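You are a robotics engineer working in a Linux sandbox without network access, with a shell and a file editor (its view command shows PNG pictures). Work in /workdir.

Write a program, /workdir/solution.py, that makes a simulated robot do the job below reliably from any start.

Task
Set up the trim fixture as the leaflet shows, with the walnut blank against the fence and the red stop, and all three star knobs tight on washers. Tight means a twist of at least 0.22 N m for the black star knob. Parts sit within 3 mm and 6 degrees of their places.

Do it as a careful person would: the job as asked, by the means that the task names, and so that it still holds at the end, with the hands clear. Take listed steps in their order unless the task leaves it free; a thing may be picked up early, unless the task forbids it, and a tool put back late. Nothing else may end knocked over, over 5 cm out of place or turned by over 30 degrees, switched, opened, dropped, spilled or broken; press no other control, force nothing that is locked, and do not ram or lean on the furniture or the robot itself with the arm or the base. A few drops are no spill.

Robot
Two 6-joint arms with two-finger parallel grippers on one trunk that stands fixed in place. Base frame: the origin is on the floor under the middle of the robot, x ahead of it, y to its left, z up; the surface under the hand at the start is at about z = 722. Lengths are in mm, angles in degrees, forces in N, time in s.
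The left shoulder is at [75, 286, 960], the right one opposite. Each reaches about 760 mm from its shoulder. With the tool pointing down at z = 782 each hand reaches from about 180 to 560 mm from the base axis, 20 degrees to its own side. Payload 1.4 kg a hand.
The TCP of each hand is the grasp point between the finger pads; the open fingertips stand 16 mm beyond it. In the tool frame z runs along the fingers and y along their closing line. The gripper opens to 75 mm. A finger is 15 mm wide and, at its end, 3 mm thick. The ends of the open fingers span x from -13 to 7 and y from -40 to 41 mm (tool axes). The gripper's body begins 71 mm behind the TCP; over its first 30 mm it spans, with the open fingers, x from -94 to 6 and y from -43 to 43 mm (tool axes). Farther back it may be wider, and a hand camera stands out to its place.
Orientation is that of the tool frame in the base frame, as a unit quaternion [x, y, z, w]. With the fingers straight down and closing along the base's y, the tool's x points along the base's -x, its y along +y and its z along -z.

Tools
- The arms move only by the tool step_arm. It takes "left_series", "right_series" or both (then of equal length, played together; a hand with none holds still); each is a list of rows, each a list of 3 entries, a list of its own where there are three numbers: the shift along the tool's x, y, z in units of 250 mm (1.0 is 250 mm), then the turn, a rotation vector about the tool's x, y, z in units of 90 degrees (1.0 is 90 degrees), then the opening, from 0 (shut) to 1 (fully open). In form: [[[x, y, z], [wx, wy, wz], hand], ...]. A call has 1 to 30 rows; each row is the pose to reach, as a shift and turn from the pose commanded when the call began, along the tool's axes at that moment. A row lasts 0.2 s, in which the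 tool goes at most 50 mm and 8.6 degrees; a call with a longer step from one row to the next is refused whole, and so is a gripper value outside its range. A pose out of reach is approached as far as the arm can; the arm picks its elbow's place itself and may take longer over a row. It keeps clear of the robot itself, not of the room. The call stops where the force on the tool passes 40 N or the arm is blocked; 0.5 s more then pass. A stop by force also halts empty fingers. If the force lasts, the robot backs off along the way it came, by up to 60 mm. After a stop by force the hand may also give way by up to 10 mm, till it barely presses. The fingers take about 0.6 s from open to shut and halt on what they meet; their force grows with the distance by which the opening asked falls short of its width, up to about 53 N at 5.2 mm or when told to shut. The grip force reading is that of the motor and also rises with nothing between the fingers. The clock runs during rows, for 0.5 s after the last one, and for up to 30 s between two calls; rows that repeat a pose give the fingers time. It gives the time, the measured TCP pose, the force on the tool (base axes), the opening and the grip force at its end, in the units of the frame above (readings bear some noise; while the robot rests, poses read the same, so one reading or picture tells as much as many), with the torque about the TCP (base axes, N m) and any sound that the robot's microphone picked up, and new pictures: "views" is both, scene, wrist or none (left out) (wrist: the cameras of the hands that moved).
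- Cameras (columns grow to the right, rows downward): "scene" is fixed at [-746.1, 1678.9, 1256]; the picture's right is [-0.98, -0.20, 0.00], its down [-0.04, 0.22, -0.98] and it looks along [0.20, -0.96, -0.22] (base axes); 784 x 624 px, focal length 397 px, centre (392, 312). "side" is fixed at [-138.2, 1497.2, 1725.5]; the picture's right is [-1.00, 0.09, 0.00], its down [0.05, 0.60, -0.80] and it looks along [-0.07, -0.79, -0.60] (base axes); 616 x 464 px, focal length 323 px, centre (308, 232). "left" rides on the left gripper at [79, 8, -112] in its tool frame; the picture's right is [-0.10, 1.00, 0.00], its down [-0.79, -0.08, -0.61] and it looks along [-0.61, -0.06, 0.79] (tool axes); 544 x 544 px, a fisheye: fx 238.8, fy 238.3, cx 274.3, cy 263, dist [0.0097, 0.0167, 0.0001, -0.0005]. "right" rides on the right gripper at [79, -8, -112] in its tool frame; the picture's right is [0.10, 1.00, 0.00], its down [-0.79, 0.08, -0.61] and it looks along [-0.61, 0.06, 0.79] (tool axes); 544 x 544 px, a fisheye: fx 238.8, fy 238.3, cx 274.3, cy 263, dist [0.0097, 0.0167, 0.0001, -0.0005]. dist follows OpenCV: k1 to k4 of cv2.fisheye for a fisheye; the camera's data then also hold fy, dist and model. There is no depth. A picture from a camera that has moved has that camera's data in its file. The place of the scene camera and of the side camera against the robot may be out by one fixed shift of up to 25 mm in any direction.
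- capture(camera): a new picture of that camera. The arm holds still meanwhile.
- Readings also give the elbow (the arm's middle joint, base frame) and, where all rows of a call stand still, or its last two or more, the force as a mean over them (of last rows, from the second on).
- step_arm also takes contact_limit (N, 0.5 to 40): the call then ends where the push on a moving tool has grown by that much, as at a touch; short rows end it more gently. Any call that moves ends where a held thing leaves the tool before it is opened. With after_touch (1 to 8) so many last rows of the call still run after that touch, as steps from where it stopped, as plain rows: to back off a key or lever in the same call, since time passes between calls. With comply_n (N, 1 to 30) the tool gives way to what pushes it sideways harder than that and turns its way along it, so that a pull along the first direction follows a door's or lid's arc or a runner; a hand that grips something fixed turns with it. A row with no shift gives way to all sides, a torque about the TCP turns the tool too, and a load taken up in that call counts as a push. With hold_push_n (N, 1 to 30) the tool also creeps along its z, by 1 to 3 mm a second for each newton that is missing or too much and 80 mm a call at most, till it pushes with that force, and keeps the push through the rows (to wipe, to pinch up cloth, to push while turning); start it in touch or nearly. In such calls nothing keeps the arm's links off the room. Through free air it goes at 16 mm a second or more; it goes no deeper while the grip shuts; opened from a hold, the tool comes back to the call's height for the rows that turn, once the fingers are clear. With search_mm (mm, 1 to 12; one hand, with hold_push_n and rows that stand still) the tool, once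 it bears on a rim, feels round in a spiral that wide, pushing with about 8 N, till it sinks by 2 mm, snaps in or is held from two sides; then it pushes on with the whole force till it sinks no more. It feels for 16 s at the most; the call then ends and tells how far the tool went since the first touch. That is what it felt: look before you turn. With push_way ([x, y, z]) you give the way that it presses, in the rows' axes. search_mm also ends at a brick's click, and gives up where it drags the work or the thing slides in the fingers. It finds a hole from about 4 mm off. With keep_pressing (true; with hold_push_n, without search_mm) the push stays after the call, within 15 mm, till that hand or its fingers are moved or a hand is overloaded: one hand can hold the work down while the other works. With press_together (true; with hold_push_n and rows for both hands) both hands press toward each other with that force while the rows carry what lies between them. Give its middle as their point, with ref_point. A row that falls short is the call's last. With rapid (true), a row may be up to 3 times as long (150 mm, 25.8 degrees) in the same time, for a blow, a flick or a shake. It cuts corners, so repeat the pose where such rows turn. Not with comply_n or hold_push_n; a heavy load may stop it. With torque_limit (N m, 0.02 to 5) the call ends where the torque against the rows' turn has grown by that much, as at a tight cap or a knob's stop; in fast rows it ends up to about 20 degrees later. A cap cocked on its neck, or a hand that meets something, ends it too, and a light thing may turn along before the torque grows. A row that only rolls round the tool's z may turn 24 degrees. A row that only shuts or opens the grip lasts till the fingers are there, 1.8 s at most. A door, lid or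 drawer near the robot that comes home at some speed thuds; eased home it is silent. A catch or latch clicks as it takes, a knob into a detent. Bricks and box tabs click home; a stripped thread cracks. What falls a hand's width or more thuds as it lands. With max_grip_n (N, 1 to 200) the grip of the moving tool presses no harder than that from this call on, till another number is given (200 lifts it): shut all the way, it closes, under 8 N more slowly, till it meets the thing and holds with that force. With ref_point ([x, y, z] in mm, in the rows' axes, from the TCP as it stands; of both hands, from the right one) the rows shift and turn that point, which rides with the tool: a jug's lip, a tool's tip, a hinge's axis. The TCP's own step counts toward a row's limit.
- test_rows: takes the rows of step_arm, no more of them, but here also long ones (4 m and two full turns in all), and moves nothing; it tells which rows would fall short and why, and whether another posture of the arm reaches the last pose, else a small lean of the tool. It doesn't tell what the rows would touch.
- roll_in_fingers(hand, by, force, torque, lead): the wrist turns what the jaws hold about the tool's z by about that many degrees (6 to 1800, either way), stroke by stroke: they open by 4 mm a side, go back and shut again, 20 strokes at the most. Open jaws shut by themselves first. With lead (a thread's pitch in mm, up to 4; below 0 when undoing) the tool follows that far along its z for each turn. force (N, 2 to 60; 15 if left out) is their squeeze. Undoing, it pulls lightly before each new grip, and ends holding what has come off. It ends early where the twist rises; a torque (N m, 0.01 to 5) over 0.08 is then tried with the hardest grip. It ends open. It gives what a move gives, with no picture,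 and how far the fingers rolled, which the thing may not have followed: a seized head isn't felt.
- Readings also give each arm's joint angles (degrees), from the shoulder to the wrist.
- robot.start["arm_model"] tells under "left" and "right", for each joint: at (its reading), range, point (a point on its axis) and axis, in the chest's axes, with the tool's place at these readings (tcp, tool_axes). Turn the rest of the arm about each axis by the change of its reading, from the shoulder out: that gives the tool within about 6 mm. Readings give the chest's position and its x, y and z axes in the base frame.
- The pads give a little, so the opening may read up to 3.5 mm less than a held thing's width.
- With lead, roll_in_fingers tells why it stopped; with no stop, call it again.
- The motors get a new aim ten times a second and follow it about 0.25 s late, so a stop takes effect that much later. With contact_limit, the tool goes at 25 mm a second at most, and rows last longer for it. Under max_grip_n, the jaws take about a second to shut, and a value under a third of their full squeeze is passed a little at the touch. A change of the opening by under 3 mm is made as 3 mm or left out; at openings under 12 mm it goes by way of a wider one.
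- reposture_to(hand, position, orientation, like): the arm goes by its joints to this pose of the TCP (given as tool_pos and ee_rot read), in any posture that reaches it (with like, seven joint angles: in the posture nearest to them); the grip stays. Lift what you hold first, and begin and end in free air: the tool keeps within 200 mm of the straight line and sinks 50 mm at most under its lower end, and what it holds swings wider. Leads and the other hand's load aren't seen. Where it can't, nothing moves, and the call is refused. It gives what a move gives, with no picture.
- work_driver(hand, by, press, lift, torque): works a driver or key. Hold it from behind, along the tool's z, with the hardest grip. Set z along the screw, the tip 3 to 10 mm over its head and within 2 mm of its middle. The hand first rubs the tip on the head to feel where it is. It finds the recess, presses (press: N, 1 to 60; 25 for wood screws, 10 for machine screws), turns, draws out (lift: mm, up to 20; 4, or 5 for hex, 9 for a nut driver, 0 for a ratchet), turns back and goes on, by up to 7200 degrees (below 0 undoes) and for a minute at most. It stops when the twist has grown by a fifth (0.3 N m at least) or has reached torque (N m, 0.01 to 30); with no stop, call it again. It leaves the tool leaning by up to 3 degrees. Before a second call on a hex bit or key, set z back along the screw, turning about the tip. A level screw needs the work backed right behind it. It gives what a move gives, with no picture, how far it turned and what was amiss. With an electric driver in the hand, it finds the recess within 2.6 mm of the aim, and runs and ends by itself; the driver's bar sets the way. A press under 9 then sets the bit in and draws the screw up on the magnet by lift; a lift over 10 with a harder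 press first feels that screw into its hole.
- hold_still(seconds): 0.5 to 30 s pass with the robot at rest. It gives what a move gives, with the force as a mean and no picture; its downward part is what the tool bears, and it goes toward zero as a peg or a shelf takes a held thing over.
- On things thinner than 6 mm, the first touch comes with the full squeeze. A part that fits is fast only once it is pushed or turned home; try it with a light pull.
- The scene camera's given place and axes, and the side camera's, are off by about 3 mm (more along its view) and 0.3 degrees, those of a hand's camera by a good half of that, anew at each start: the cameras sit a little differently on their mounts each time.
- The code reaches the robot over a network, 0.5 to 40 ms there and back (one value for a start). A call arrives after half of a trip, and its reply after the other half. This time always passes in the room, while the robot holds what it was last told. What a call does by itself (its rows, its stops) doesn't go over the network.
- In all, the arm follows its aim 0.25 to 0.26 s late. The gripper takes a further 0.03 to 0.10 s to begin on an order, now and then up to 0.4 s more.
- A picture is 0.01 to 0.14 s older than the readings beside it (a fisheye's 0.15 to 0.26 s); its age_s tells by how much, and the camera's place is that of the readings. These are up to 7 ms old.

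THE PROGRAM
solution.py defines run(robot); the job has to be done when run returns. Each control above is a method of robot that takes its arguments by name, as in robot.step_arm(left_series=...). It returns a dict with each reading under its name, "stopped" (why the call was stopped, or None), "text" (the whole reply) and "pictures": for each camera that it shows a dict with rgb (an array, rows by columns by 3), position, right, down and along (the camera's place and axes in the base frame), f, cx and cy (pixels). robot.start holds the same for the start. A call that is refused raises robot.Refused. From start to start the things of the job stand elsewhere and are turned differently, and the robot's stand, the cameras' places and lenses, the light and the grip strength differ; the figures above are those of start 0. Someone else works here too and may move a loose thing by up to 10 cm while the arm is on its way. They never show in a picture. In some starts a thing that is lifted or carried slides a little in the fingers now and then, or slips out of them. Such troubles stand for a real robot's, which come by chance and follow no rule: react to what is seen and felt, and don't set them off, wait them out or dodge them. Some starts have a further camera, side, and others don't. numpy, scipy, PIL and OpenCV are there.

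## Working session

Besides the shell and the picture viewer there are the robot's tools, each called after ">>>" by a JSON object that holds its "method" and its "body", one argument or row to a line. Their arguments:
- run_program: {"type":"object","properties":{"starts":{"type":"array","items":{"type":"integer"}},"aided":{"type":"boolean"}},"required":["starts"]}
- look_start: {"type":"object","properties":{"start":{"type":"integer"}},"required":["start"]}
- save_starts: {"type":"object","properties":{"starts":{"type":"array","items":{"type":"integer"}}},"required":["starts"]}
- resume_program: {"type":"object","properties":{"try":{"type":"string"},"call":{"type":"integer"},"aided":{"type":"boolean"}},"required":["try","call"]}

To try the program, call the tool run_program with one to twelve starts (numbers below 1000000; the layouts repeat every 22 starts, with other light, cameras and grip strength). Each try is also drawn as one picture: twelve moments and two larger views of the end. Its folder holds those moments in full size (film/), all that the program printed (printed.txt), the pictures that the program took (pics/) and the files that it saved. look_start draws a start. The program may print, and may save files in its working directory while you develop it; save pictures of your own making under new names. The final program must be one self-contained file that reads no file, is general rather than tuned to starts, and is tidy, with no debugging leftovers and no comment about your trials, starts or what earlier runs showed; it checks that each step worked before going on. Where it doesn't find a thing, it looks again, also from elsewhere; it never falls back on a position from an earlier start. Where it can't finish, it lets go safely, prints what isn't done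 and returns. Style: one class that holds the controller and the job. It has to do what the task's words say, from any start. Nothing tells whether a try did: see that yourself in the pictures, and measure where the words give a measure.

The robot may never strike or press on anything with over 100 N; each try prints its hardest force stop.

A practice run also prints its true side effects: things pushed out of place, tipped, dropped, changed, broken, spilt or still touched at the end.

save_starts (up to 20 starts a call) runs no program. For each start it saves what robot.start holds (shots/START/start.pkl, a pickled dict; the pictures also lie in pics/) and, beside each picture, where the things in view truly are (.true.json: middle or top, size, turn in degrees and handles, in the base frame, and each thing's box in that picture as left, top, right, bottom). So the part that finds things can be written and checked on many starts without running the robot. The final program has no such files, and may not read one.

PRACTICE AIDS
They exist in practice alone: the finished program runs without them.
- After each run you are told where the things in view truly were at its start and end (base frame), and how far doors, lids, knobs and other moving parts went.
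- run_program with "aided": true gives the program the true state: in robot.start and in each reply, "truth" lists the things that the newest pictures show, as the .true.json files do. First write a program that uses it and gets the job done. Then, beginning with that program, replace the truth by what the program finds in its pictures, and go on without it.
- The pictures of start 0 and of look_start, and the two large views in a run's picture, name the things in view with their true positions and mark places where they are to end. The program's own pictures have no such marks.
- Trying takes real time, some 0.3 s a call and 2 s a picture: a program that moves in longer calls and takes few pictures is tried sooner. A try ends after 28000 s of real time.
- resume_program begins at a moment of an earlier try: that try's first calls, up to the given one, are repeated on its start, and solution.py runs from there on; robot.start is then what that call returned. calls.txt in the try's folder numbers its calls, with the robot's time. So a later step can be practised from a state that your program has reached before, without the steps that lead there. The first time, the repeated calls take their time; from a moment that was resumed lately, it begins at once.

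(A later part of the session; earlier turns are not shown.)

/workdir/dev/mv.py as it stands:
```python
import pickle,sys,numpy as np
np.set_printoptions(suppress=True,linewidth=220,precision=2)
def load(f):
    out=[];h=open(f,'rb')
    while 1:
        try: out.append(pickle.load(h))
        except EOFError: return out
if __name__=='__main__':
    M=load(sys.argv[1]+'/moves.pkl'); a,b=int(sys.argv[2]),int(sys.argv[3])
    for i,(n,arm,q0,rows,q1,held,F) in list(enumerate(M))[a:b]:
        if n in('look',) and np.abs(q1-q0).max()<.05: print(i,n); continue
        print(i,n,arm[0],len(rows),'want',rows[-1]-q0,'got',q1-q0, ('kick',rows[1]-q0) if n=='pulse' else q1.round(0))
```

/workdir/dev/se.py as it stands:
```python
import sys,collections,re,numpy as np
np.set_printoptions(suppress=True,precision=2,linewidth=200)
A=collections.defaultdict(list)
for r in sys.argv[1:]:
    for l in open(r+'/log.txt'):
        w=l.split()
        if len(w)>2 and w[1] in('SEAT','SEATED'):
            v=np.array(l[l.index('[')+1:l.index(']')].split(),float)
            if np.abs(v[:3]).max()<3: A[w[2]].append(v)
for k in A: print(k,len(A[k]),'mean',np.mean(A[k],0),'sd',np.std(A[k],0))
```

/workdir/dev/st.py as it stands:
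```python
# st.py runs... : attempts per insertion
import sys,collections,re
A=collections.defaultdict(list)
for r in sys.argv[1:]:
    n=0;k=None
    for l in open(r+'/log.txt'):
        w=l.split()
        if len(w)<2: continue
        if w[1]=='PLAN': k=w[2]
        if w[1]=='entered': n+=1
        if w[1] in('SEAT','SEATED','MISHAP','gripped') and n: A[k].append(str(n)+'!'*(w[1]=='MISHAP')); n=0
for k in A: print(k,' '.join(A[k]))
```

```bash
cd /workdir; cat src/62_parts.py src/63_press.py
```

```text
    @staticmethod
    def pose_doubt(part, shift, height, tilt, spin):
        """The covariance of a part's pose; a round part's turn about its own axis can't be seen."""
        doubt = spread(shift, shift, height, tilt, tilt, spin)
        if part.kind in ('pin', 'washer'):
            across = np.eye(3) - 0.999 * np.outer(part.pose[:3, 2], part.pose[:3, 2])
            doubt[3:, 3:] = across @ doubt[3:, 3:] @ across
        return doubt

    def pick(self, part, move):
        arm, grip = move.arm, move.grip
        part.pose = move.start
        arm.opening = min(75.0, move.width + 2 * JAW_ROOM)
        self.go_over(arm, part.pose @ grip, 45)
        self.confirm(part, self.look(arm))
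        tool = part.pose @ grip
        self.reach_down(arm, tool)
        self.grip(arm, 0)
        self.note('gripped', arm.width, between(self.tool(arm), tool))
        if not -4 < arm.width - move.width < 3:
            raise Mishap(f'the jaws missed the {part.kind}')
        view = self.look(arm)
        arm.origin = part.pose
        self.centre_in_jaws(arm, part, grip)
        self.refine(part, [view], self.pose_doubt(part, 1.0, 0.3, 0.5, 1))
        arm.held, arm.held_width = part, arm.width
        arm.grasp = arm.first_grasp = np.linalg.inv(self.camera(arm)) @ part.pose
        self.rise(arm, 45)

    def confirm(self, part, view):
        """Makes sure that a part still lies where it was seen; each further try at it asks for less."""
        likeness = self.likeness(part, [view], self.refine(part, [view], self.pose_doubt(part, 1.5, 0.3, 0.3, 2)))
        self.note('hover', part.kind, likeness)
        part.tries += 1
        if likeness < LEAST_LIKENESS[part.kind] * 0.7 ** part.tries:
            raise Mishap(f'the {part.kind} is no longer where it was')

    def centre_in_jaws(self, arm, part, grip):
        """Moves a part's pose as shutting jaws move the part: to their middle and square to them."""
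        tool, planned = self.tool(arm), part.pose @ grip
        if part.kind not in ('pin', 'washer'):
            twist = np.degrees(np.arcsin(np.cross(planned[:3, 1], tool[:3, 1])[2]))
            planned = nudge(planned, (0, 0, 0, 0, 0, twist))
        level = unit(tool[:3, 1] * (1, 1, 0))
        planned[:3, 3] += level * ((tool[:3, 3] - planned[:3, 3]) @ tool[:3, 1])
        part.pose = planned @ np.linalg.inv(grip)

    def see_held(self, arm):
        """Looks at the held part again, since it may have slid in the fingers."""
        part = arm.held
        if arm.width < arm.held_width - 5:
            raise Mishap(f'the {part.kind} slipped out of the fingers')
        view = self.look(arm)
        fits = []
        for shift, tilt in ((0.8, 1), (4, 5)):
            part.pose = self.camera(arm) @ arm.first_grasp
            axes = np.kron(np.eye(2), self.tool(arm)[:3, :3])
            doubt = axes @ spread(shift, 0.6, shift, 0.5, tilt, 0.5 + 4 * (part.kind == 'knob')) @ axes.T
            fit = self.refine(part, [view], doubt)
            fits.append((fit.merit if fit else 0, part.pose))
        slid = fits[1][0] > 1.3 * fits[0][0] + 1.5
        part.pose = fits[int(slid)][1]
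        arm.grasp = np.linalg.inv(self.camera(arm)) @ part.pose
        if slid:
            self.note('SLID')
            arm.first_grasp = arm.grasp

    def tool_for(self, arm, pose):
        """The tool's pose that brings the held part to this one."""
        return pose @ np.linalg.inv(arm.held.pose) @ self.tool(arm)

    def let_go(self, arm, room=3):
        arm.held = None
        self.grip(arm, arm.width + 2 * room + 2)

    def line_up(self, arm, entry):
        """Steers the held part, picture by picture, to where the shoulder alone lowers it into its entry."""
        part = arm.held
        spin = FITS[part.kind][2]
        mouth = -Z * np.sign(entry[2, 2]) * np.abs(part.shape.corners[:, 2]).max()

        def miss():
            state, point, target = self.state(arm), carry(part.pose, mouth), carry(entry, mouth)
            fall = np.cross(state.axes[1], point - state.points[1])
            height = point[2] - target[2]
            wanted = height if 2 < height < 7 else 4.5
            return np.r_[target + fall / fall[2] * wanted - point, between(part.pose, entry)[3:]], point, height

        def within(error, slack):
            return (max(np.hypot(*error[:2]), abs(error[5]) * spin, np.hypot(*error[3:5]) / 3) < slack
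                    and abs(error[2]) < 0.1)

        for attempt in range(8):
            self.see_held(arm)
            self.note('line', attempt, *miss()[::2])
            if within(miss()[0], 0.45 + 0.06 * attempt):
                break
            for _ in range(4):
                self.pulse(arm, *miss()[:2], spin, 0.25)
                if within(miss()[0], 0.4):
                    break
        return miss()[2]

    def lower(self, arm, gap, goal):
        """Lowers the tool softly: over the gap by the shoulder alone, which never strays, then straight."""
        start, shoulder = arm.joints, np.eye(6)[1]
        step = shoulder * gap / -self.state(arm).jacobian[2, 1]
        rows = [start + shoulder * FRICTION + step * share for share in (0, 0.3, 0.6, 0.85, 1, 1)]
        end = self.inverse(arm, goal, start)[0]
        rows += self.rows_along(arm, [start + step, end], 4)
        self.play(arm, rows + [rows[-1]] * 2 + [end])

    def enter(self, arm, seat):
        """Brings the held part onto its pins or studs or into its hole, as far as the hand is to take it."""
        part = arm.held
        lift, release, _ = FITS[part.kind]
        entry = raised(seat, lift)
        self.approach(arm, entry)
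        if self.inverse(arm, self.tool_for(arm, raised(seat, release)))[1] < 0:
            raise Mishap(f'the {part.kind} sits too badly in the fingers')
        for attempt in range(8):
            shift = turn(attempt * 137 * Z) @ X * 0.55 * max(0, attempt - 1) ** 0.5
            height = self.line_up(arm, frame(shift) @ entry)
            self.lower(arm, height + 2.5, self.tool_for(arm, raised(entry, max(-9, release - lift - 1))))
            if part.pose[2, 3] < entry[2, 3] - 3:
                self.sink(arm, raised(seat, release))
            self.see_held(arm)
            self.note('entered', between(entry, part.pose), arm.force)
            if part.pose[2, 3] < entry[2, 3] - min(8, lift - release - 2):
                return
            if part.kind in ROUND:
                self.learn_height(arm, entry[2, 3] - 0.4)
            self.rise(arm, entry[2, 3] + 5.5 - part.pose[2, 3], 4)
        raise Mishap(f'the {part.kind} would not go on')

    def approach(self, arm, pose):
        self.go_over(arm, self.tool_for(arm, pose), 22)
        self.see_held(arm)
        self.slide(arm, self.tool_for(arm, raised(pose, 6)))

    def learn_height(self, arm, height):
        """A touch tells how high a small part is, and so how far along the line of sight it sits."""
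        part, camera = arm.held, self.camera(arm)
        sight = unit(part.pose[:3, 3] - camera[:3, 3])
        miss = height - part.pose[2, 3]
        part.pose = frame(sight * np.clip((miss - np.clip(miss, -0.6, 0.6)) / min(sight[2], -0.4), -6, 6)) @ part.pose
        arm.grasp = arm.first_grasp = np.linalg.inv(camera) @ part.pose

    def sink(self, arm, goal):
        """Takes the held part straight down to a pose, a little at a time, as long as it follows."""
        part = arm.held
        for _ in range(6):
            left = part.pose[2, 3] - goal[2, 3]
            if left < 1.5:
                break
            self.slide(arm, self.tool_for(arm, raised(goal, max(0, left - 10))), 4)
            self.note('sunk', between(goal, part.pose), arm.force)
            if part.pose[2, 3] - goal[2, 3] > left - 1:
                break

    def put_down(self, arm, pose, exactly=False):
        part = arm.held
        self.approach(arm, frame(4 * Y * exactly) @ pose)
        if exactly:
            self.line_up(arm, pose)
        self.lower(arm, part.pose[2, 3] - pose[2, 3], self.tool_for(arm, raised(pose, -3)))
        self.see_held(arm)
        self.note('put', between(pose, part.pose), arm.force)
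        self.let_go(arm)
        part.pose = frame((*part.pose[:2, 3], pose[2, 3]), turn(between(pose, part.pose)[5] * Z) @ pose[:3, :3])
        self.rise(arm, 45)

    def set_aside(self, arm, pose):
        """Leaves the held part in a resting place, which for a pin may be a hole."""
        if arm.held.kind == 'pin' and any(np.linalg.norm((hole - pose)[:3, 3]) < 4 for hole in HOLDERS['pin']):
            self.enter(arm, pose)
            self.let_go(arm)
            self.rise(arm, 45)
        else:
            self.put_down(arm, pose)

    def reach_down(self, arm, tool, accuracy=1.2):
        self.settle(arm, raised(tool, self.tool(arm)[2, 3] - tool[2, 3]), 2, 6)
        self.slide(arm, raised(tool, 1))
        self.settle(arm, tool, accuracy, accuracy)

    def note(self, *words):
        pass

    # Pressing and dragging

    def easiest(self, paths, opening, costs=0.0, without=()):
        """The arm and the one of these paths of tool poses that go together best, if any do."""
        grounds = [self.relief(margin, without) for margin in (2, 6)]
        tools = paths.reshape(-1, 4, 4)
        costs = np.array([self.reach_cost(arm, tools, np.full(len(tools), opening), grounds)
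                          .reshape(len(paths), -1).max(1) + costs for arm in self.arms])
        arm, path = np.unravel_index(costs.argmin(), costs.shape)
        return Record(arm=self.arms[arm], path=paths[path], cost=costs.min()) if np.isfinite(costs.min()) else None

    def squeeze_to_fence(self, blank):
        """Shuts the jaws lightly over both fence and blank, which slides the blank up to the fence."""
        grips = self.grips('fence')
        middle = frame((PIN_HOLES[0][0] - 6, blank.pose[1, 3], PLATE_TOP + 16), turn(90 * Z))
        way = self.easiest(middle @ grips.poses, 75, grips.costs)
        if not way:
            raise Mishap('neither hand can span the fence and the blank')
        arm = way.arm
        arm.opening = 75.0
        self.go_over(arm, way.path, 40)
        self.look(arm)
        self.reach_down(arm, way.path, 2)
        self.grip(arm, 0, 12)
        self.note('squeezed', arm.width)
        self.let_go(arm)
        self.rise(arm, 45)
        return arm

    def way_to_press(self, part, shift, spot_costs):
        """How a hand best sets the tip of its shut fingers on a part's top and moves it by a shift."""
        up = np.eye(3)[np.abs(part.pose[2, :3]).argmax()]
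        up = up * np.sign(part.pose[2, :3] @ up)
        spots = np.array([point for _, _, point, _ in GRIPS[part.kind]]) * (1 - np.abs(up))
        spots = carry(part.pose, spots + up * (part.shape.corners @ up).max())
        yaws, leans, rolls = (grid.reshape(-1, 1) for grid in np.meshgrid(
            np.arange(-60, 61, 20), np.arange(0, 56, 5), np.arange(-60, 61, 30)))
        rotations = turn(yaws * Z) @ turn(-leans * Y) @ turn(rolls * Z) @ DOWN
        end, left, right, _, thickness = FINGER[0]
        corners = carry(frame(rotation=rotations), extruded(oblong(left, right, -thickness, thickness), end, end))
        lowest = corners[..., 2:] < corners[..., 2:].min(1, keepdims=True) + 0.01
        tips = (corners * lowest).sum(1) / lowest.sum(1)
        places = (spots[:, None] - tips)[:, :, None] + np.linspace(0, 1, 3)[:, None] * shift
        paths = frame(places, rotations[:, None]).reshape(-1, 3, 4, 4)
        return self.easiest(paths, 0, np.repeat(spot_costs(spots), len(rotations)), [part])

    def press(self, part, way, force=8):
        """Bears on a part with the fingertips along a path, by aiming the soft joints so far beyond it."""
        arm, start, end = way.arm, way.path[0], way.path[-1]
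        arm.opening = 0.0
        self.go_over(arm, start, 30)
        self.confirm(part, self.look(arm))
        self.reach_down(arm, raised(start, 1), 2)
        push = force * (0.4 * unit((end - start)[:3, 3]) - Z)
        first = self.inverse(arm, start, arm.joints)[0]
        rows = np.array([first] * 4 + self.rows_along(arm, [first, *self.line(arm, end, start)], 4))
        states = self.state(arm, rows)
        lead = self.torques(states, carry(states.pose, (0, 0, 16)), push) / STIFFNESS
        rows += lead * np.minimum(1, np.arange(1, len(rows) + 1) / 4)[:, None]
        self.play(arm, [*rows, rows[-1], rows[-1]])
        self.note('pressed', between(end, self.tool(arm)), arm.force)
        self.play(arm, [arm.joints] * 2)
        self.rise(arm, 45)
        part.pose = frame((end - start)[:3, 3]) @ part.pose

    def way_to_drag(self, part):
        """How to draw a part that lies too awkwardly for the jaws to a better place close by."""
        grips, equals = self.grips(part.kind), frame(rotation=EQUAL_TURNS[part.kind])
        ground, *grounds = (self.relief(margin, [part]) for margin in (0, 2, 6))
        body = self.body(part)
        body = carry(part.pose, body - 1.5 * np.sign(body))
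        level = self.height_at(ground, body).max()
        bases = np.array([self.base(arm)[:2] for arm in self.arms])
        choices = []
        for direction in circle(1, count=16):
            shifts = np.arange(5, 111, 5)[:, None] * np.r_[direction, 0]
            blocked = self.height_at(ground, body + shifts[:, None]).max(1) > level + 2
            for shift in shifts[:max(0, np.argmax(np.r_[blocked, True]) - 1)][:2:-6]:
                pose = frame(shift) @ part.pose
                before, after = (np.linalg.norm(bases - at[:2, 3], axis=1).min() for at in (part.pose, pose))
                if after < max(before - 8, 450):
                    cost = (self.station(pose @ equals, grips, grounds).cost + grips.costs).min()
                    step_down = self.height_at(ground, pose[:3, 3]) < level - 2
                    choices.append((min(cost, 12) + max(after, 450) / 30 + 3 * step_down, shift))

        def awkwardness(spots):
            overhang = self.height_at(ground, spots) < level - 2
            return 2 * overhang + (np.linalg.norm((spots - part.pose[:3, 3])[:, :2], axis=1) / 45) ** 2

        ways = (self.way_to_press(part, shift, awkwardness) for _, shift in sorted(choices, key=lambda pair: pair[0]))
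        return next(filter(None, ways), None)
```

```bash
cd /workdir; cat src/65_knob.py src/70_job.py src/90_run.py; cat dev/harness.py dev/e6.py; cat build.py dev/lg.sh
```

```text
    # Knobs

    @staticmethod
    def swung(pose, axis, angles):
        """A pose turned about the upright line through a point."""
        return frame(axis, turn(np.asarray(angles, float)[..., None] * Z)) @ frame(-axis) @ pose

    def swing(self, arm, tool, axis, start, end, speed):
        poses = self.swung(tool, axis, np.linspace(start, end, 2 + int(abs(end - start) / 12))[1:])
        joints, room = self.inverse(arm, poses)
        self.follow(arm, (joints[room >= 0] if room.max() >= 0 else [arm.joints], speed))

    def start_thread(self, arm, seat):
        """Gives the knob that has just dropped over its stud a first turn before the hand leaves it."""
        knob = arm.held
        tool = self.tool_for(arm, frame((*seat[:2, 3], knob.pose[2, 3] - 1), seat[:3, :3]))
        self.swing(arm, tool, seat[:3, 3], 0, -60, 30)
        self.let_go(arm, 8)
        knob.pose = raised(seat, FITS['knob'][1])

    def way_to_screw(self, knob):
        """The arm, the grip on the knob's flats and the widest swing with which it can be turned."""
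        grips = self.grips('knob')
        tools = frame(knob.pose[:3, 3]) @ grips.poses
        usable = (grips.widths < 37) & (tools[:, 2, 2] < -0.75) & (tools[:, 1, 1] > 0)
        ways = []
        for sweep in (120, 60):
            angles = np.arange(-30, 151, 15)[:, None] - np.linspace(0, sweep, 5)
            paths = self.swung(tools[usable, None, None], knob.pose[:3, 3], angles).reshape(-1, 5, 4, 4)
            way = self.easiest(paths, 54, np.repeat(grips.costs[usable], len(angles)) + 3 * (sweep < 120), [knob])
            if way:
                way.sweep = sweep
                ways.append(way)
        if not ways:
            raise Mishap('neither hand can turn the knob')
        return min(ways, key=lambda way: way.cost)

    def screw_down(self, knob, seat):
        """Turns a knob stroke by stroke, in small steps near its seat, until its twist shows it tight."""
        way = self.way_to_screw(knob)
        arm, axis = way.arm, seat[:3, 3]
        grip = frame(-knob.pose[2, 3] * Z) @ way.path[0]
        facing = np.degrees(np.arctan2(-grip[0, 1], grip[1, 1]))
        self.note('screw', arm.name, way.sweep, way.cost, facing, np.degrees(np.arccos(-grip[2, 2])))
        arm.opening = 54.0
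        self.go_over(arm, way.path[0], 30)
        angle, unseen, stalled = None, np.inf, 0
        for _ in range(60):
            if unseen > 3 or knob.pose[2, 3] < seat[2, 3] + 1.6:
                expected = knob.pose[2, 3]
                self.see_knob(knob, seat, self.look(arm))
                stalled += unseen < 5 and knob.pose[2, 3] > expected + 0.8
                unseen = 0
            tool = raised(grip, knob.pose[2, 3])
            start = (np.degrees(np.arctan2(knob.pose[1, 0], knob.pose[0, 0])) - facing + 52) % 60 - 52
            if angle is None:
                self.reach_down(arm, self.swung(tool, axis, start), 1.5)
            else:
                self.swing(arm, tool, axis, angle, start, 80)
                self.settle(arm, self.swung(tool, axis, start), 1.5, 1.5)
            self.grip(arm, 0, 18)
            if not 31 < arm.width < 42:
                raise Mishap('the jaws missed the knob')
            careful = stalled or knob.pose[2, 3] < seat[2, 3] + 1.1
            steps = np.linspace(start, -way.sweep, 2 + int((start + way.sweep) / (13 if careful else 65)))
            for before, angle in zip(steps, steps[1:]):
                self.swing(arm, tool, axis, before, angle, 40)
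                twist = self.reply[arm.name + '_torque'][2]
                if twist > TIGHT:
                    break
            self.note('stroke', start, angle, knob.pose[2, 3], arm.width, twist, arm.force)
            self.grip(arm, 54)
            knob.pose = raised(self.swung(knob.pose, axis, angle - start), (angle - start) / 360 * PITCH)
            unseen += 1
            if twist > TIGHT and careful:
                self.rise(arm, 45)
                return arm
            if twist > TIGHT:
                unseen, stalled = np.inf, stalled + 1
            if stalled > 3:
                break
        raise Mishap('the knob does not come tight')

    def see_knob(self, knob, seat, view):
        """Measures how high a knob stands on its stud and how it is turned."""
        start, fits = knob.pose, []
        for angle in (0, -20, 20):
            knob.pose = self.swung(start, seat[:3, 3], angle)
            fit = self.refine(knob, [view], self.pose_doubt(knob, 0.3, 1.2, 0.3, 6))
            fits.append((self.likeness(knob, [view], fit), knob.pose))
        likeness, pose = max(fits, key=lambda pair: pair[0])
        self.note('knob', likeness, between(start, pose))
        knob.pose = frame((*seat[:2, 3], pose[2, 3]), turn(np.degrees(np.arctan2(pose[1, 0], pose[0, 0])) * Z))

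    # The job

    def survey(self):
        """Finds the board, lets both arms learn their errors from it, and finds the parts."""
        views = [self.new_view(arm, self.reply['pictures'][arm.name]) for arm in self.arms]
        board, _ = self.find_board(views)
        for arm in self.arms:
            arm.stand = np.linalg.inv(board)
            self.take_aim(arm, arm.joints)
        views = []
        for arm in self.arms:
            for x, y, distance, lean, swing in ((0, 100, 400, 30, 0), (0, 280, 300, 20, 25), (0, 280, 260, 30, -35),
                                                (40, 0, 260, 30, 20), (-40, 120, 230, 0, -45)):
                views.append(self.look_at(arm, (x, y * arm.side, BOARD_TOP), distance, lean, swing * arm.side))
        views = [view for view in views if view and view.located]
        if any(sum(view.arm is arm for view in views) < 3 for arm in self.arms):
            raise Mishap('the board was not found')
        self.parts = []
        for kind, count in COUNTS.items():
            self.parts += self.find(kind, views, count)
        self.note('survey', [(part.kind[:2], round(part.likeness, 2)) for part in self.parts])

    def take(self, part, goal, resting_places=(), direct=True):
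        """Picks a part up for its next carry, after drawing it within easy reach if need be."""
        for drags in range(5):
            move = self.plan(part, goal, resting_places, direct)
            self.note('PLAN', part.kind, *((move.arm.name, move.cost, move.strain, move.station) if move else ()))
            if move and move.strain < 5 + 2 * drags:
                break
            way = self.way_to_drag(part) if drags < 4 else None
            if not way:
                break
            self.note('DRAG', way.arm.name, way.cost, way.path[0][:3, 3], way.path[-1][:3, 3], way.path[0][:3, 2])
            self.press(part, way)
            part = self.fetch(part.kind, part.pose)
        if not move:
            part.tries += 1
            raise Mishap(f'neither hand can take the {part.kind}')
        self.pick(part, move)
        return move

    def make_handy(self, kind):
        """Brings a part to the front if the fence, once set, would keep the hands from it."""
        goal = raised(SEATS[kind][0], FITS[kind][1])
        part = self.fetch(kind, goal)
        self.fixed.append(self.new_thing('fence', SEATS['fence'][0]))
        move = self.plan(part, goal)
        self.fixed.pop()
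        if not move or move.strain > 4:
            move = self.take(part, goal, direct=False)
            self.set_aside(move.arm, move.end)

    def fit(self, kind, seat):
        """Brings a part of this kind to its seat, by way of resting places if need be."""
        release = FITS[kind][1]
        goal = BESIDE_FENCE @ seat if kind == 'blank' else raised(seat, release)
        holes = [hole for hole in PIN_SEATS if kind == 'pin' and hole is not seat
                 and all(np.linalg.norm((part.pose - hole)[:2, 3]) > 20 for part in self.parts)]
        near = goal
        for _ in range(6):
            move = self.take(self.fetch(kind, near), goal, holes)
            arm, part, near, holes = move.arm, move.arm.held, move.end, ()
            if move.station == 1:
                break
            self.set_aside(arm, move.end)
            part.tries = 0
        else:
            raise Mishap(f'the {kind} does not come within reach of its seat')
        seat = frame(seat[:3, 3], move.end[:3, :3])
        if kind == 'blank':
            self.put_down(arm, move.end, exactly=True)
            arm = self.squeeze_to_fence(part)
        else:
            self.enter(arm, seat)
            if kind == 'knob':
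                self.start_thread(arm, seat)
                seat = part.pose
            else:
                self.let_go(arm)
            self.rise(arm, 45)
        self.check_seat(part, seat, [self.look(arm)])
        part.placed = True
        return part

    def misfit(self, part, seat, views):
        """How far the pictures show a part off its seat, in mm or like degrees; infinite if it isn't there."""
        fits = []
        for height in np.arange(0, FITS[part.kind][0] + 1, 4):
            part.pose = raised(seat, height)
            slack = 2.5 if part.kind == 'blank' else 0.6
            fit = self.refine(part, views, self.pose_doubt(part, slack, 1.6, 1.5, 2 + 10 * (part.kind == 'knob')))
            fits.append((self.likeness(part, views, fit) * (1 if height else 1.15), part.pose))
        likeness, part.pose = max(fits, key=lambda pair: pair[0])
        error = between(seat, part.pose)
        self.note('SEAT', part.kind, likeness, error)
        if likeness < LEAST_LIKENESS[part.kind]:
            return np.inf
        return max(np.linalg.norm(error[:3]), np.abs(error[3:5 if part.kind in ROUND else 6]).max() / 2)

    def check_seat(self, part, seat, views):
        """Makes sure that a part is home, and presses it down if it has stuck on the way."""
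        if self.misfit(part, seat, views) < 2:
            return
        for force in (8, 16, None):
            misfit = self.misfit(part, seat, self.close_views(seat[:3, 3]))
            if misfit < 2.6:
                return
            stuck = misfit < np.inf and part.pose[2, 3] > seat[2, 3] + 1.5 and part.kind not in ROUND[1:]
            way = self.way_to_press(part, 0 * Z, lambda spots: -spots[:, 2]) if stuck and force else None
            if not way:
                break
            self.press(part, way, force)
        raise Mishap(f'the {part.kind} is not on its seat')

    def tighten(self, knob, seat):
        arm = self.screw_down(knob, seat)
        self.check_seat(knob, frame(seat[:3, 3], knob.pose[:3, :3]), [self.look(arm)])

    def recover(self):
        """Puts back what a hand still holds after a mishap, and takes the hands up."""
        for arm in self.arms:
            if arm.held and arm.width > arm.held_width - 5:
                self.rise(arm, 35)
                self.set_aside(arm, arm.origin)
            if arm.held or arm.opening == 0:
                self.let_go(arm)
            if self.tool(arm)[2, 3] < 70:
                self.rise(arm, 45)

    def attempt(self, step, *arguments):
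        """Does a step, and after a mishap does it again."""
        for _ in range(7):
            try:
                self.recover()
                return step(*arguments)
            except (Mishap, self.robot.Refused) as mishap:
                print(f'Trying again, since {mishap}.')
                self.note('MISHAP', mishap)
        raise Mishap('it went wrong too often')

    def work(self):
        steps = [(kind, seat) for kind in SEATS for seat in SEATS[kind]]
        try:
            self.attempt(self.survey)
            self.attempt(self.make_handy, 'stop')
            while steps:
                kind, seat = steps[0]
                self.mark('%d' % (12 - len(steps)))
                part = self.attempt(self.fit, kind, seat)
                if kind == 'knob':
                    self.attempt(self.tighten, part, seat)
                steps.pop(0)
            print('The trim fixture is set up.')
        except Mishap as mishap:
            print(f'Gave up, since {mishap}. Not done: {", ".join(kind for kind, _ in steps)}.')
        for arm in self.arms:
            self.park(arm)

    def mark(self, name):
        pass



def run(robot):
    TrimFixture(robot).work()
import pickle, time, json, glob, os, traceback
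np.set_printoptions(suppress=True,linewidth=220,precision=1)
NAMES={'brass dowel pin':'pin','beech fence bar':'fence','red stop block':'stop','walnut edging blank':'blank','yellow featherboard':'featherboard','thick steel washer':'washer','black star knob':'knob'}
class Proxy:
    def __init__(s,r): s._r=r; s.n=0; s.start=r.start; s.Refused=r.Refused; s.truth={}
    def __getattr__(s,k):
        f=getattr(s._r,k)
        def g(**kw):
            s.n+=1; r=f(**kw)
            if isinstance(r,dict) and r.get('truth'): s.truth=r['truth']
            return r
        return g
def _y0(st): return {5:40,13:40,7:90,15:90,9:190,19:190,6:240,17:240}.get(st%22,140)
class Dev(TrimFixture):
    def __init__(s,robot,ckpt=None):
        s.st=int(os.path.basename(os.getcwd()).split('start')[1].split('_')[0]) if 'start' in os.getcwd() else -1
        s.f=open('log.txt','w',buffering=1); s.vf=open('views.pkl','wb'); s.mf=open('moves.pkl','wb'); s.t0=time.time(); s.nv=0
        if ckpt:
            d=pickle.load(open(ckpt,'rb')); s.__dict__.update(d['state']); s.robot=Proxy(robot); s.robot.n=d['n']; s.reply=robot.start; s.hand_clouds={}
            for t in s.fixed+s.parts: t.shape=SHAPES[t.kind]
        else: super().__init__(Proxy(robot))
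    def note(s,*w): print('%d'%s.robot.n,*[np.round(x,2) if isinstance(x,(float,np.floating)) else x for x in w],file=s.f)
    def mark(s,name):
        st={k:v for k,v in s.__dict__.items() if k not in('robot','f','vf','mf','reply','hand_clouds','t0','nv')}
        pickle.dump(dict(state=st,n=s.robot.n),open('ck_%s.pkl'%name,'wb')); s.note('== CKPT',name,'t=%.0f real=%.0f cpu=%.0f'%(s.reply['time'],time.time()-s.t0,time.process_time()))
    def locate(s,view):
        before=view.pose; fit=super().locate(view); view.n=s.nv; s.nv+=1
        s.note('  view',view.n,view.arm.name[0],'%d/%d'%(fit.merit,fit.count) if fit else None,between(before,view.pose))
        a=view.arm
        pickle.dump(dict(n=view.n,call=s.robot.n,arm=a.name,png=cv2.imencode('.png',s.reply['pictures'][a.name]['rgb'])[1],pose=view.pose,before=before,tool=s.tool(a),joints=a.joints,width=a.width,free=np.packbits(view.free),lens=view.lens,focal=view.focal,centre=view.centre,parts=[(t.kind,(view.pose@a.grasp if a.held is t else t.pose),t.placed,a.held is t) for t in s.parts],truth=s.robot.truth),s.vf); s.vf.flush()
        return fit
    def refine(s,part,views,doubt):
        before=part.pose; fit=super().refine(part,views,doubt)
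        s.note('  refine',part.kind,'%d/%d'%(fit.merit,fit.count) if fit else None,between(before,part.pose),'at',part.pose[:3,3]); return fit
    def play(s,arm,rows,**o):
        q0=arm.joints; super().play(arm,rows,**o)
        pickle.dump((_sys._getframe(1).f_code.co_name,arm.name,q0,np.array(rows),arm.joints,arm.held.kind if arm.held else None,arm.force),s.mf); s.mf.flush()
    def true_parts(s):
        th={}
        for f in glob.glob(f'/workdir/shots/{s.st%22}/pics/*.true.json'):
            for t in json.load(open(f))['things']:
                if t['name'] in NAMES: th[(t['name'],tuple(t['centre']))]=t
        s.parts=[s.new_thing(NAMES[t['name']],frame(np.array(t['centre'])-(545,_y0(s.st),722)+(0,0,.5*('washer' in t['name'])),turn(t['yaw']*Z)@turn((t['tilt'] if t['tilt']>20 else 0)*X))) for t in th.values()]
    def told(s,tag=''):
        a=[a for a in s.arms if a.held]
        s.note(tag,*[(x.held.pose[:3,3],between(frame(),x.held.pose)[3:].round(1).tolist() if 0 else x.held.pose[:3,2]*57.3,'F',x.force,'w',x.width) for x in a],[l for l in s.reply['text'].split('\n') if 'sound' in l or 'hear' in l])
def tk(c,near,kind='knob'):
    """truth nearest to a place (world)"""
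    T=c.robot.truth
    if not T: return None
    L=T if isinstance(T,list) else [t for v in T.values() for t in (v['things'] if isinstance(v,dict) else v)]
    L=[t for t in L if NAMES.get(t['name'])==kind]
    if not L: return None
    o=np.array([545,_y0(c.st),722]); t=min(L,key=lambda t:np.linalg.norm(t['centre']-o-near))
    return 'TRUE',(t['centre']-o).tolist(),t['yaw'],t['tilt'],{k:v for k,v in t.items() if k not in('name','centre','size','yaw','tilt','box','foot_top_z')}
def sounds(c): return [l for l in c.reply['text'].split('\n') if 'sound' in l or 'hear' in l or 'click' in l or 'crack' in l]

def _misfit(s,part,seat,views):
    r=TrimFixture.misfit(s,part,seat,views); s.note('   seat-truth',len(views),part.pose[:3,3],tk(s,seat[:3,3],part.kind)); return r
Dev.misfit=_misfit
def _confirm(s,part,view):
    try: TrimFixture.confirm(s,part,view)
    finally: s.note('   hover-truth',part.pose[:3,3],tk(s,part.pose[:3,3],part.kind))
Dev.confirm=_confirm
def run(robot):
    c=Dev(robot)
    try: c.work()
    except Exception: c.note(traceback.format_exc()); print(traceback.format_exc()[-200:])
    c.note('END t=%.0f real=%.0f cpu=%.0f'%(c.reply['time'],time.time()-c.t0,time.process_time()))
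import glob,sys
s=''.join(open(f).read() for f in sorted(glob.glob('/workdir/src/*.py')))
open('/workdir/dev/sol.py','w').write(s)
if len(sys.argv)>1 and sys.argv[1]!='final':
    s+="\n\nimport sys as _sys; _sys.path.insert(0,'/workdir/dev')\n"+open('/workdir/dev/harness.py').read()+open('/workdir/dev/%s.py'%sys.argv[1]).read()
if len(sys.argv)>1: open('/workdir/solution.py','w').write(s)
compile(s,'solution.py','exec')
#!/bin/bash
# lg.sh run from to width : compact log
awk -v a=${2:-0} -v b=${3:-99999} '$1+0>=a && $1+0<=b' /workdir/runs/$1/log.txt | grep -v " view \| refine \|File\|^    \| sunk " | awk '/ line /{n++; last=$0; next} {if(n){print last; n=0} print}' | sed "s/  */ /g; s/\[ /[/g; s/np.float64//g; s/'TRUE', //; s/\.0,/,/g; s/\.0\]/]/g; s/, {})/)/" | cut -c1-${4:-130}
```

```bash
cd /workdir; export OMP_NUM_THREADS=1 OPENBLAS_NUM_THREADS=1; ls runs | tail -12; cat dev/th.py; for r in 224 232 240; do echo == $r; python3 dev/th.py 021_start$r stop,blank 0 9999 | tail -14; done
```

```text
020_start121
020_start122
020_start128
020_start130
021_start220
021_start221
021_start222
021_start224
021_start229
021_start232
021_start237
021_start240
# th.py run kind : history of the true pose of the parts of a kind (aided runs)
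from off import *
from mv import load
import sys
run=sys.argv[1]; st=int(run.split('start')[1]); last={}
for d in load('/workdir/runs/%s/views.pkl'%run):
    T=d['truth']; L=T if isinstance(T,list) else [t for v in T.values() for t in (v['things'] if isinstance(v,dict) else v)]
    for t in L:
        k=NAMES.get(t['name'],t['name'].split()[-1])
        if k in sys.argv[2].split(','):
            r=((np.array(t['centre'])-(545,y0(st),722)).astype(int).tolist(),t['yaw'],t['tilt'])
            if last.get(k)!=r and d['call']>=int(sys.argv[3]) and d['call']<=int(sys.argv[4]): print(d['call'],k,*r,end=' | ')
            last[k]=r
print()
== 224
7 stop [120, -61, 20] -173.0 0 | 7 blank [0, 265, 22] 0.0 0 | 42 stop [65, -2, 20] -168.0 0 | 54 stop [-215, -139, 27] -180.0 1 | 57 stop [-210, -139, 8] -179.0 1 | 63 stop [-210, -139, 8] -180.0 0 | 174 stop [-37, -108, 90] -89.0 0 | 176 stop [-38, -113, 79] -90.0 1 | 181 stop [-38, -114, 75] -90.0 1 | 186 stop [-39, -112, 75] -90.0 1 | 196 stop [-38, -113, 74] -90.0 1 | 201 stop [-38, -112, 40] -90.0 0 | 204 stop [-38, -112, 37] -90.0 0 | 214 blank [0, 264, 22] 0.0 0 | 217 blank [-19, 21, 59] -90.0 1 | 219 blank [-19, 23, 44] -90.0 0 | 224 stop [-39, -113, 37] -93.0 0 | 224 blank [-16, 18, 44] -90.0 3 | 227 blank [-17, 19, 44] -90.0 3 | 229 blank [-17, 18, 43] -90.0 3 | 233 blank [-17, 19, 39] -90.0 0 | 239 blank [-8, 19, 39] -90.0 0 | 834 blank [-9, 19, 39] -90.0 0 | 
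== 232
7 stop [99, -209, 20] -8.0 0 | 7 blank [65, 253, 22] -178.0 0 | 39 stop [-2, -210, 20] -7.0 0 | 50 stop [-212, -142, 26] -90.0 1 | 53 stop [-212, -143, 8] -90.0 0 | 58 stop [-212, -143, 8] -91.0 0 | 169 stop [-212, -143, 8] -90.0 0 | 172 stop [-36, -107, 91] -90.0 0 | 174 stop [-42, -113, 74] -90.0 0 | 178 stop [-39, -113, 74] -90.0 1 | 180 stop [-40, -112, 70] -90.0 1 | 182 stop [-41, -111, 73] -90.0 0 | 184 stop [-39, -113, 74] -90.0 1 | 186 stop [-40, -112, 70] -90.0 0 | 188 stop [-39, -113, 76] -90.0 0 | 193 stop [-38, -112, 76] -90.0 1 | 197 stop [-38, -114, 76] -90.0 0 | 201 stop [-40, -113, 70] -90.0 0 | 203 stop [-40, -113, 76] -90.0 0 | 208 stop [-36, -112, 77] -90.0 1 | 213 stop [-38, -113, 77] -90.0 1 | 218 stop [-38, -112, 77] -90.0 1 | 223 stop [-38, -113, 37] -90.0 1 | 226 stop [-38, -113, 37] -90.0 0 | 241 blank [-22, 18, 55] 89.0 0 | 243 blank [-18, 24, 45] 90.0 1 | 248 stop [-39, -113, 37] -93.0 0 | 248 blank [-16, 19, 45] 90.0 2 | 250 blank [-18, 18, 40] 90.0 1 | 254 blank [-18, 18, 39] 90.0 0 | 261 blank [-8, 18, 39] 90.0 0 | 412 blank [-9, 18, 39] 90.0 0 | 
== 240
7 stop [92, -188, 20] 52.0 0 | 7 blank [-43, 247, 22] 176.0 0 | 39 stop [-11, -190, 20] 49.0 0 | 52 stop [-10, -190, 20] 50.0 0 | 55 stop [-214, -133, 28] 120.0 1 | 58 stop [-210, -139, 8] 120.0 0 | 178 stop [-210, -138, 8] 120.0 0 | 181 stop [-41, -110, 92] -91.0 0 | 183 stop [-40, -113, 77] -90.0 1 | 188 stop [-37, -113, 77] -90.0 0 | 194 stop [-38, -113, 42] -90.0 0 | 197 stop [-38, -113, 37] -90.0 0 | 210 blank [-23, 18, 61] 89.0 1 | 212 blank [-18, 24, 44] 90.0 2 | 217 stop [-39, -114, 37] -95.0 0 | 217 blank [-21, 19, 43] 90.0 1 | 222 stop [-39, -114, 37] -96.0 0 | 222 blank [-16, 16, 48] 90.0 1 | 224 blank [-17, 17, 40] 90.0 1 | 228 blank [-17, 17, 39] 90.0 0 | 235 blank [-8, 17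, 39] 90.0 0 | 252 blank [-48, 51, 39] 92.0 0 | 262 blank [-48, 51, 39] 92.0 1 | 265 blank [-22, 23, 59] 90.0 1 | 267 blank [-18, 24, 45] 90.0 0 | 271 stop [-39, -114, 37] -97.0 0 | 271 blank [-16, 17, 45] 90.0 1 | 276 blank [-16, 17, 45] 90.0 2 | 281 blank [-18, 17, 45] 90.0 1 | 286 blank [-16, 18, 45] 90.0 2 | 288 blank [-18, 17, 40] 90.0 1 | 292 blank [-19, 17, 39] 90.0 0 | 298 stop [-39, -113, 37] -93.0 0 | 298 blank [-9, 17, 39] 90.0 0 | 832 blank [-8, 17, 39] 90.0 0 | 961 stop [-39, -114, 37] -93.0 0 | 961 blank [-9, 17, 39] 90.0 0 | 1083 stop [-39, -113, 37] -93.0 0 | 1119 stop [-39, -114, 37] -93.0 0 | 
```

```bash
cd /workdir; export OMP_NUM_THREADS=1 OPENBLAS_NUM_THREADS=1; python3 dev/se.py runs/021*; python3 dev/st.py runs/021*; cat dev/ed.py; cat dev/t30.py
```

```text
pin 11 mean [ 0.05  0.01 -0.82  0.04 -0.06  0.  ] sd [0.05 0.23 0.16 0.18 0.06 0.  ]
fence 5 mean [ 0.28  0.8  -0.1  -0.3   0.32  0.04] sd [0.31 0.29 0.14 0.06 0.36 0.05]
stop 5 mean [ 0.84 -0.08 -0.54  0.08 -0.26 -0.14] sd [0.2  0.44 0.42 0.16 0.59 0.14]
blank 7 mean [-0.34 -1.7   0.3  -0.09 -0.47  0.14] sd [0.63 0.73 0.61 0.22 0.66 0.4 ]
featherboard 3 mean [-0.6   0.23 -0.97 -0.13 -0.23 -0.17] sd [0.16 0.17 0.05 0.17 0.12 0.09]
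washer 9 mean [ 0.1  -0.13  0.23  0.07 -0.64  0.  ] sd [0.21 0.24 0.38 0.34 0.23 0.  ]
knob 18 mean [ 0.11 -0.01 -0.3   0.08  0.23  4.65] sd [0.12 0.16 0.18 0.25 0.34 5.01]
pin 1 1 1 1 1 1 1 8! 1 1 1 1 1
fence 2 1 1 1 1
stop 1 8! 2 1 4 1
featherboard 1 1 1
washer 1 1 1 1 1 1 1 1 1
knob 1 1 1 1 1 1 1 1 1
import glob
def sub(a,b,n=1):
    """replace a by b in whichever src file holds it; only warns"""
    fs=[f for f in sorted(glob.glob('/workdir/src/*.py')) if a in open(f).read()]
    if len(fs)!=1 or (n==1 and open(fs[0]).read().count(a)!=1): print('!! SUB FAILED',len(fs),repr(a[:70])); return
    s=open(fs[0]).read(); open(fs[0],'w').write(s.replace(a,b))
def meth(name,text):
    """replace a whole method (text includes its def line); empty text deletes it"""
    import re
    for f in sorted(glob.glob('/workdir/src/*.py')):
        s=open(f).read(); m=re.search(r'(    @staticmethod\n)?    def %s\(.*?\n(?=    def |    @static|    # [A-Z]|\Z)'%name,s,re.S)
        if m: open(f,'w').write(s[:m.start()]+(text.strip('\n')+'\n\n' if text else '')+s[m.end():]); return
    print('!! METH FAILED',name)
from t25 import *
import sys
def dd(c,w): return 'none' if not w else '%s c%.1f sh%s tilt%d roll%d'%(w.arm.name[0],w.cost,(w.path[-1]-w.path[0])[:2,3].round().astype(int).tolist(),np.degrees(np.arccos(-w.path[0][2,2])),np.degrees(np.arcsin(w.path[0][2,1])))
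def take(c,p,goal,direct):
    o=[]
    for drags in range(5):
        t0=time.time(); m=c.plan(p,goal,(),direct); o.append(desc(c,m)+(' s%.1f'%m.strain if m else '')+' %.0fs'%(time.time()-t0))
        if m and m.strain<5+2*drags: break
        t0=time.time(); w=c.way_to_drag(p) if drags<4 else None; o.append('DRAG '+dd(c,w)+' %.0fs'%(time.time()-t0))
        if not w: break
        p.pose=frame((w.path[-1]-w.path[0])[:3,3])@p.pose
    return ' > '.join(o)
for st in map(int,sys.argv[1:]):
    c=world(st); g=lambda k:[t for t in c.parts if t.kind==k][0]; s=g('stop'); goal=raised(SEAT['stop'],2)
    c.fixed.append(c.new_thing('fence',SEATS['fence'][0])); m=c.plan(s,goal); c.fixed.pop()
    print(st,'stop', 'ok '+desc(c,m) if m and m.strain<=4 else take(c,s,goal,False))
    for k in ('pin','fence','stop','blank'): put(c,k)
    print('   fb',take(c,g('featherboard'),raised(SEAT['featherboard'],19),True),flush=True)
```

```bash
cd /workdir; export OMP_NUM_THREADS=1 OPENBLAS_NUM_THREADS=1; dev/lg.sh 021_start222 0 80 200; python3 dev/th.py 021_start222 stop,pin 0 80; dev/lg.sh 021_start229 0 60 200;
```

```text
26 survey [('fe', (0.5)), ('st', (0.54)), ('fe', (0.5)), ('bl', (0.55)), ('kn', (0.47)), ('kn', (0.38)), ('kn', (0.34)), ('pi', (0.38)), ('pi', (0.29)), ('wa', (0.64)), ('wa', (0.46)), ('wa', (0.36))]
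31 fetch stop [142.3 -50.4 25. ] [((0.45), [141.2, -49.2, 20.6])]
31 PLAN stop
31 DRAG left 2.73 [135.4 -35.1 44.9] [61.2 39.2 44.9] [0.7 -0.2 -0.7]
33 hover stop 0.45
33 hover-truth [142.3 -51.4 20.2] ([142, -50, 20], 179, 0)
38 pressed [-16.2 1. -15.3 0.5 3.9 0.1] [3.5 -3. 6.2]
44 fetch stop [68. 22.9 25. ] []
48 fetch stop [90. 0. 12.] []
52 fetch stop [-80. 0. 12.] [((0.3), [94.9, 7.8, 20.1])]
52 PLAN stop left 13.57 5.16 8
54 hover stop 0.05
54 hover-truth [94.6 7.8 20.1] ([87, 10, 34], 100, 90)
54 MISHAP the stop is no longer where it was
58 fetch stop [94.6 7.8 25. ] []
62 fetch stop [90. 0. 12.] []
66 fetch stop [-80. 0. 12.] [((0.31), [101.4, 4.8, 20.1])]
66 PLAN stop left 13.25 4.5 8
68 hover stop 0.04
68 hover-truth [101.5 5. 20.1] ([94, 11, 34], 88, 90)
68 MISHAP the stop is no longer where it was
72 fetch stop [101.5 5. 25. ] [((0.26), [107.1, 3.8, 19.7])]
72 PLAN stop left 13.97 5.19 11
72 DRAG left 1.36 [102.2 3.9 44.5] [69.6 82.4 44.5] [0.6 0. -0.8]
74 hover stop 0.19
74 hover-truth [106.9 3. 19.7] ([94, 11, 34], 88, 90)
7 pin [-85, -323, 37] -90.0 0 | 7 pin [-85, -367, 37] -90.0 0 | 7 stop [142, -50, 20] 179.0 0 | 9 pin [-85, -323, 37] -90.0 0 | 9 pin [-85, -367, 37] -90.0 0 | 11 pin [-85, -323, 37] -90.0 0 | 11 pin [-85, -367, 37] -90.0 0 | 13 pin [-85, -323, 37] -90.0 0 | 13 pin [-85, -367, 37] -90.0 0 | 15 pin [-85, -323, 37] -90.0 0 | 15 pin [-85, -367, 37] -90.0 0 | 18 pin [-85, -323, 37] -90.0 0 | 18 pin [-85, -367, 37] -90.0 0 | 20 pin [-85, -323, 37] -90.0 0 | 20 pin [-85, -367, 37] -90.0 0 | 22 pin [-85, -323, 37] -90.0 0 | 22 pin [-85, -367, 37] -90.0 0 | 24 pin [-85, -323, 37] -90.0 0 | 24 pin [-85, -367, 37] -90.0 0 | 26 pin [-85, -323, 37] -90.0 0 | 26 pin [-85, -367, 37] -90.0 0 | 29 pin [-85, -323, 37] -90.0 0 | 29 pin [-85, -367, 37] -90.0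 0 | 31 pin [-85, -323, 37] -90.0 0 | 31 pin [-85, -367, 37] -90.0 0 | 33 pin [-85, -323, 37] -90.0 0 | 33 pin [-85, -367, 37] -90.0 0 | 42 pin [-85, -323, 37] -90.0 0 | 42 pin [-85, -367, 37] -90.0 0 | 42 stop [80, 9, 34] 115.0 90 | 44 pin [-85, -323, 37] -90.0 0 | 44 pin [-85, -367, 37] -90.0 0 | 46 pin [-85, -323, 37] -90.0 0 | 46 pin [-85, -367, 37] -90.0 0 | 48 pin [-85, -323, 37] -90.0 0 | 48 pin [-85, -367, 37] -90.0 0 | 50 pin [-85, -323, 37] -90.0 0 | 50 pin [-85, -367, 37] -90.0 0 | 52 pin [-85, -323, 37] -90.0 0 | 52 pin [-85, -367, 37] -90.0 0 | 54 pin [-85, -323, 37] -90.0 0 | 54 pin [-85, -367, 37] -90.0 0 | 54 stop [87, 10, 34] 100.0 90 | 56 pin [-85, -323, 37] -90.0 0 | 56 pin [-85, -367, 37] -90.0 0 | 58 pin [-85, -323, 37] -90.0 0 | 58 pin [-85, -367, 37] -90.0 0 | 60 pin [-85, -323, 37] -90.0 0 | 60 pin [-85, -367, 37] -90.0 0 | 62 pin [-85, -323, 37] -90.0 0 | 62 pin [-85, -367, 37] -90.0 0 | 64 pin [-85, -323, 37] -90.0 0 | 64 pin [-85, -367, 37] -90.0 0 | 66 pin [-85, -323, 37] -90.0 0 | 66 pin [-85, -367, 37] -90.0 0 | 68 pin [-85, -323, 37] -90.0 0 | 68 pin [-85, -367, 37] -90.0 0 | 68 stop [94, 11, 34] 88.0 90 | 70 pin [-85, -323, 37] -90.0 0 | 70 pin [-85, -367, 37] -90.0 0 | 72 pin [-85, -323, 37] -90.0 0 | 72 pin [-85, -367, 37] -90.0 0 | 74 pin [-85, -323, 37] -90.0 0 | 74 pin [-85, -367, 37] -90.0 0 | 
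26 survey [('fe', (0.53)), ('st', (0.58)), ('fe', (0.51)), ('bl', (0.53)), ('kn', (0.53)), ('kn', (0.47)), ('kn', (0.41)), ('pi', (0.32)), ('pi', (0.24)), ('wa', (0.63)), ('wa', (0.5)), ('wa', (0.37))
30 fetch stop [133.7 -199.3 25. ] [((0.53), [133.3, -199.2, 19.9])]
30 PLAN stop
30 DRAG right 3.75 [123.9 -215.7 43.5] [18.9 -215.7 43.5] [0.6 0.5 -0.6]
32 hover stop 0.56
32 hover-truth [134.1 -198.5 19.4] ([133, -199, 20], -16, 0)
37 pressed [0.2 7.2 -2.1 -0.4 -1.5 2.7] [12.4 5. 2.1]
43 fetch stop [29.1 -198.5 25. ] [((0.57), [38, -195.4, 19.4])]
43 PLAN stop right 9.97 2.16 36
45 hover stop 0.64
45 hover-truth [37.9 -195.2 19.4] ([38, -196, 20], -26, 0)
48 gripped 43.2 [0. -0.5 0.4 -0.1 0. 0.2]
55 put [-0.5 -0.2 0.7 0.2 -0.3 -0.4] [-1.7 -0.9 -0.2]
57 == CKPT 0 t=147 real=265 cpu=36
```

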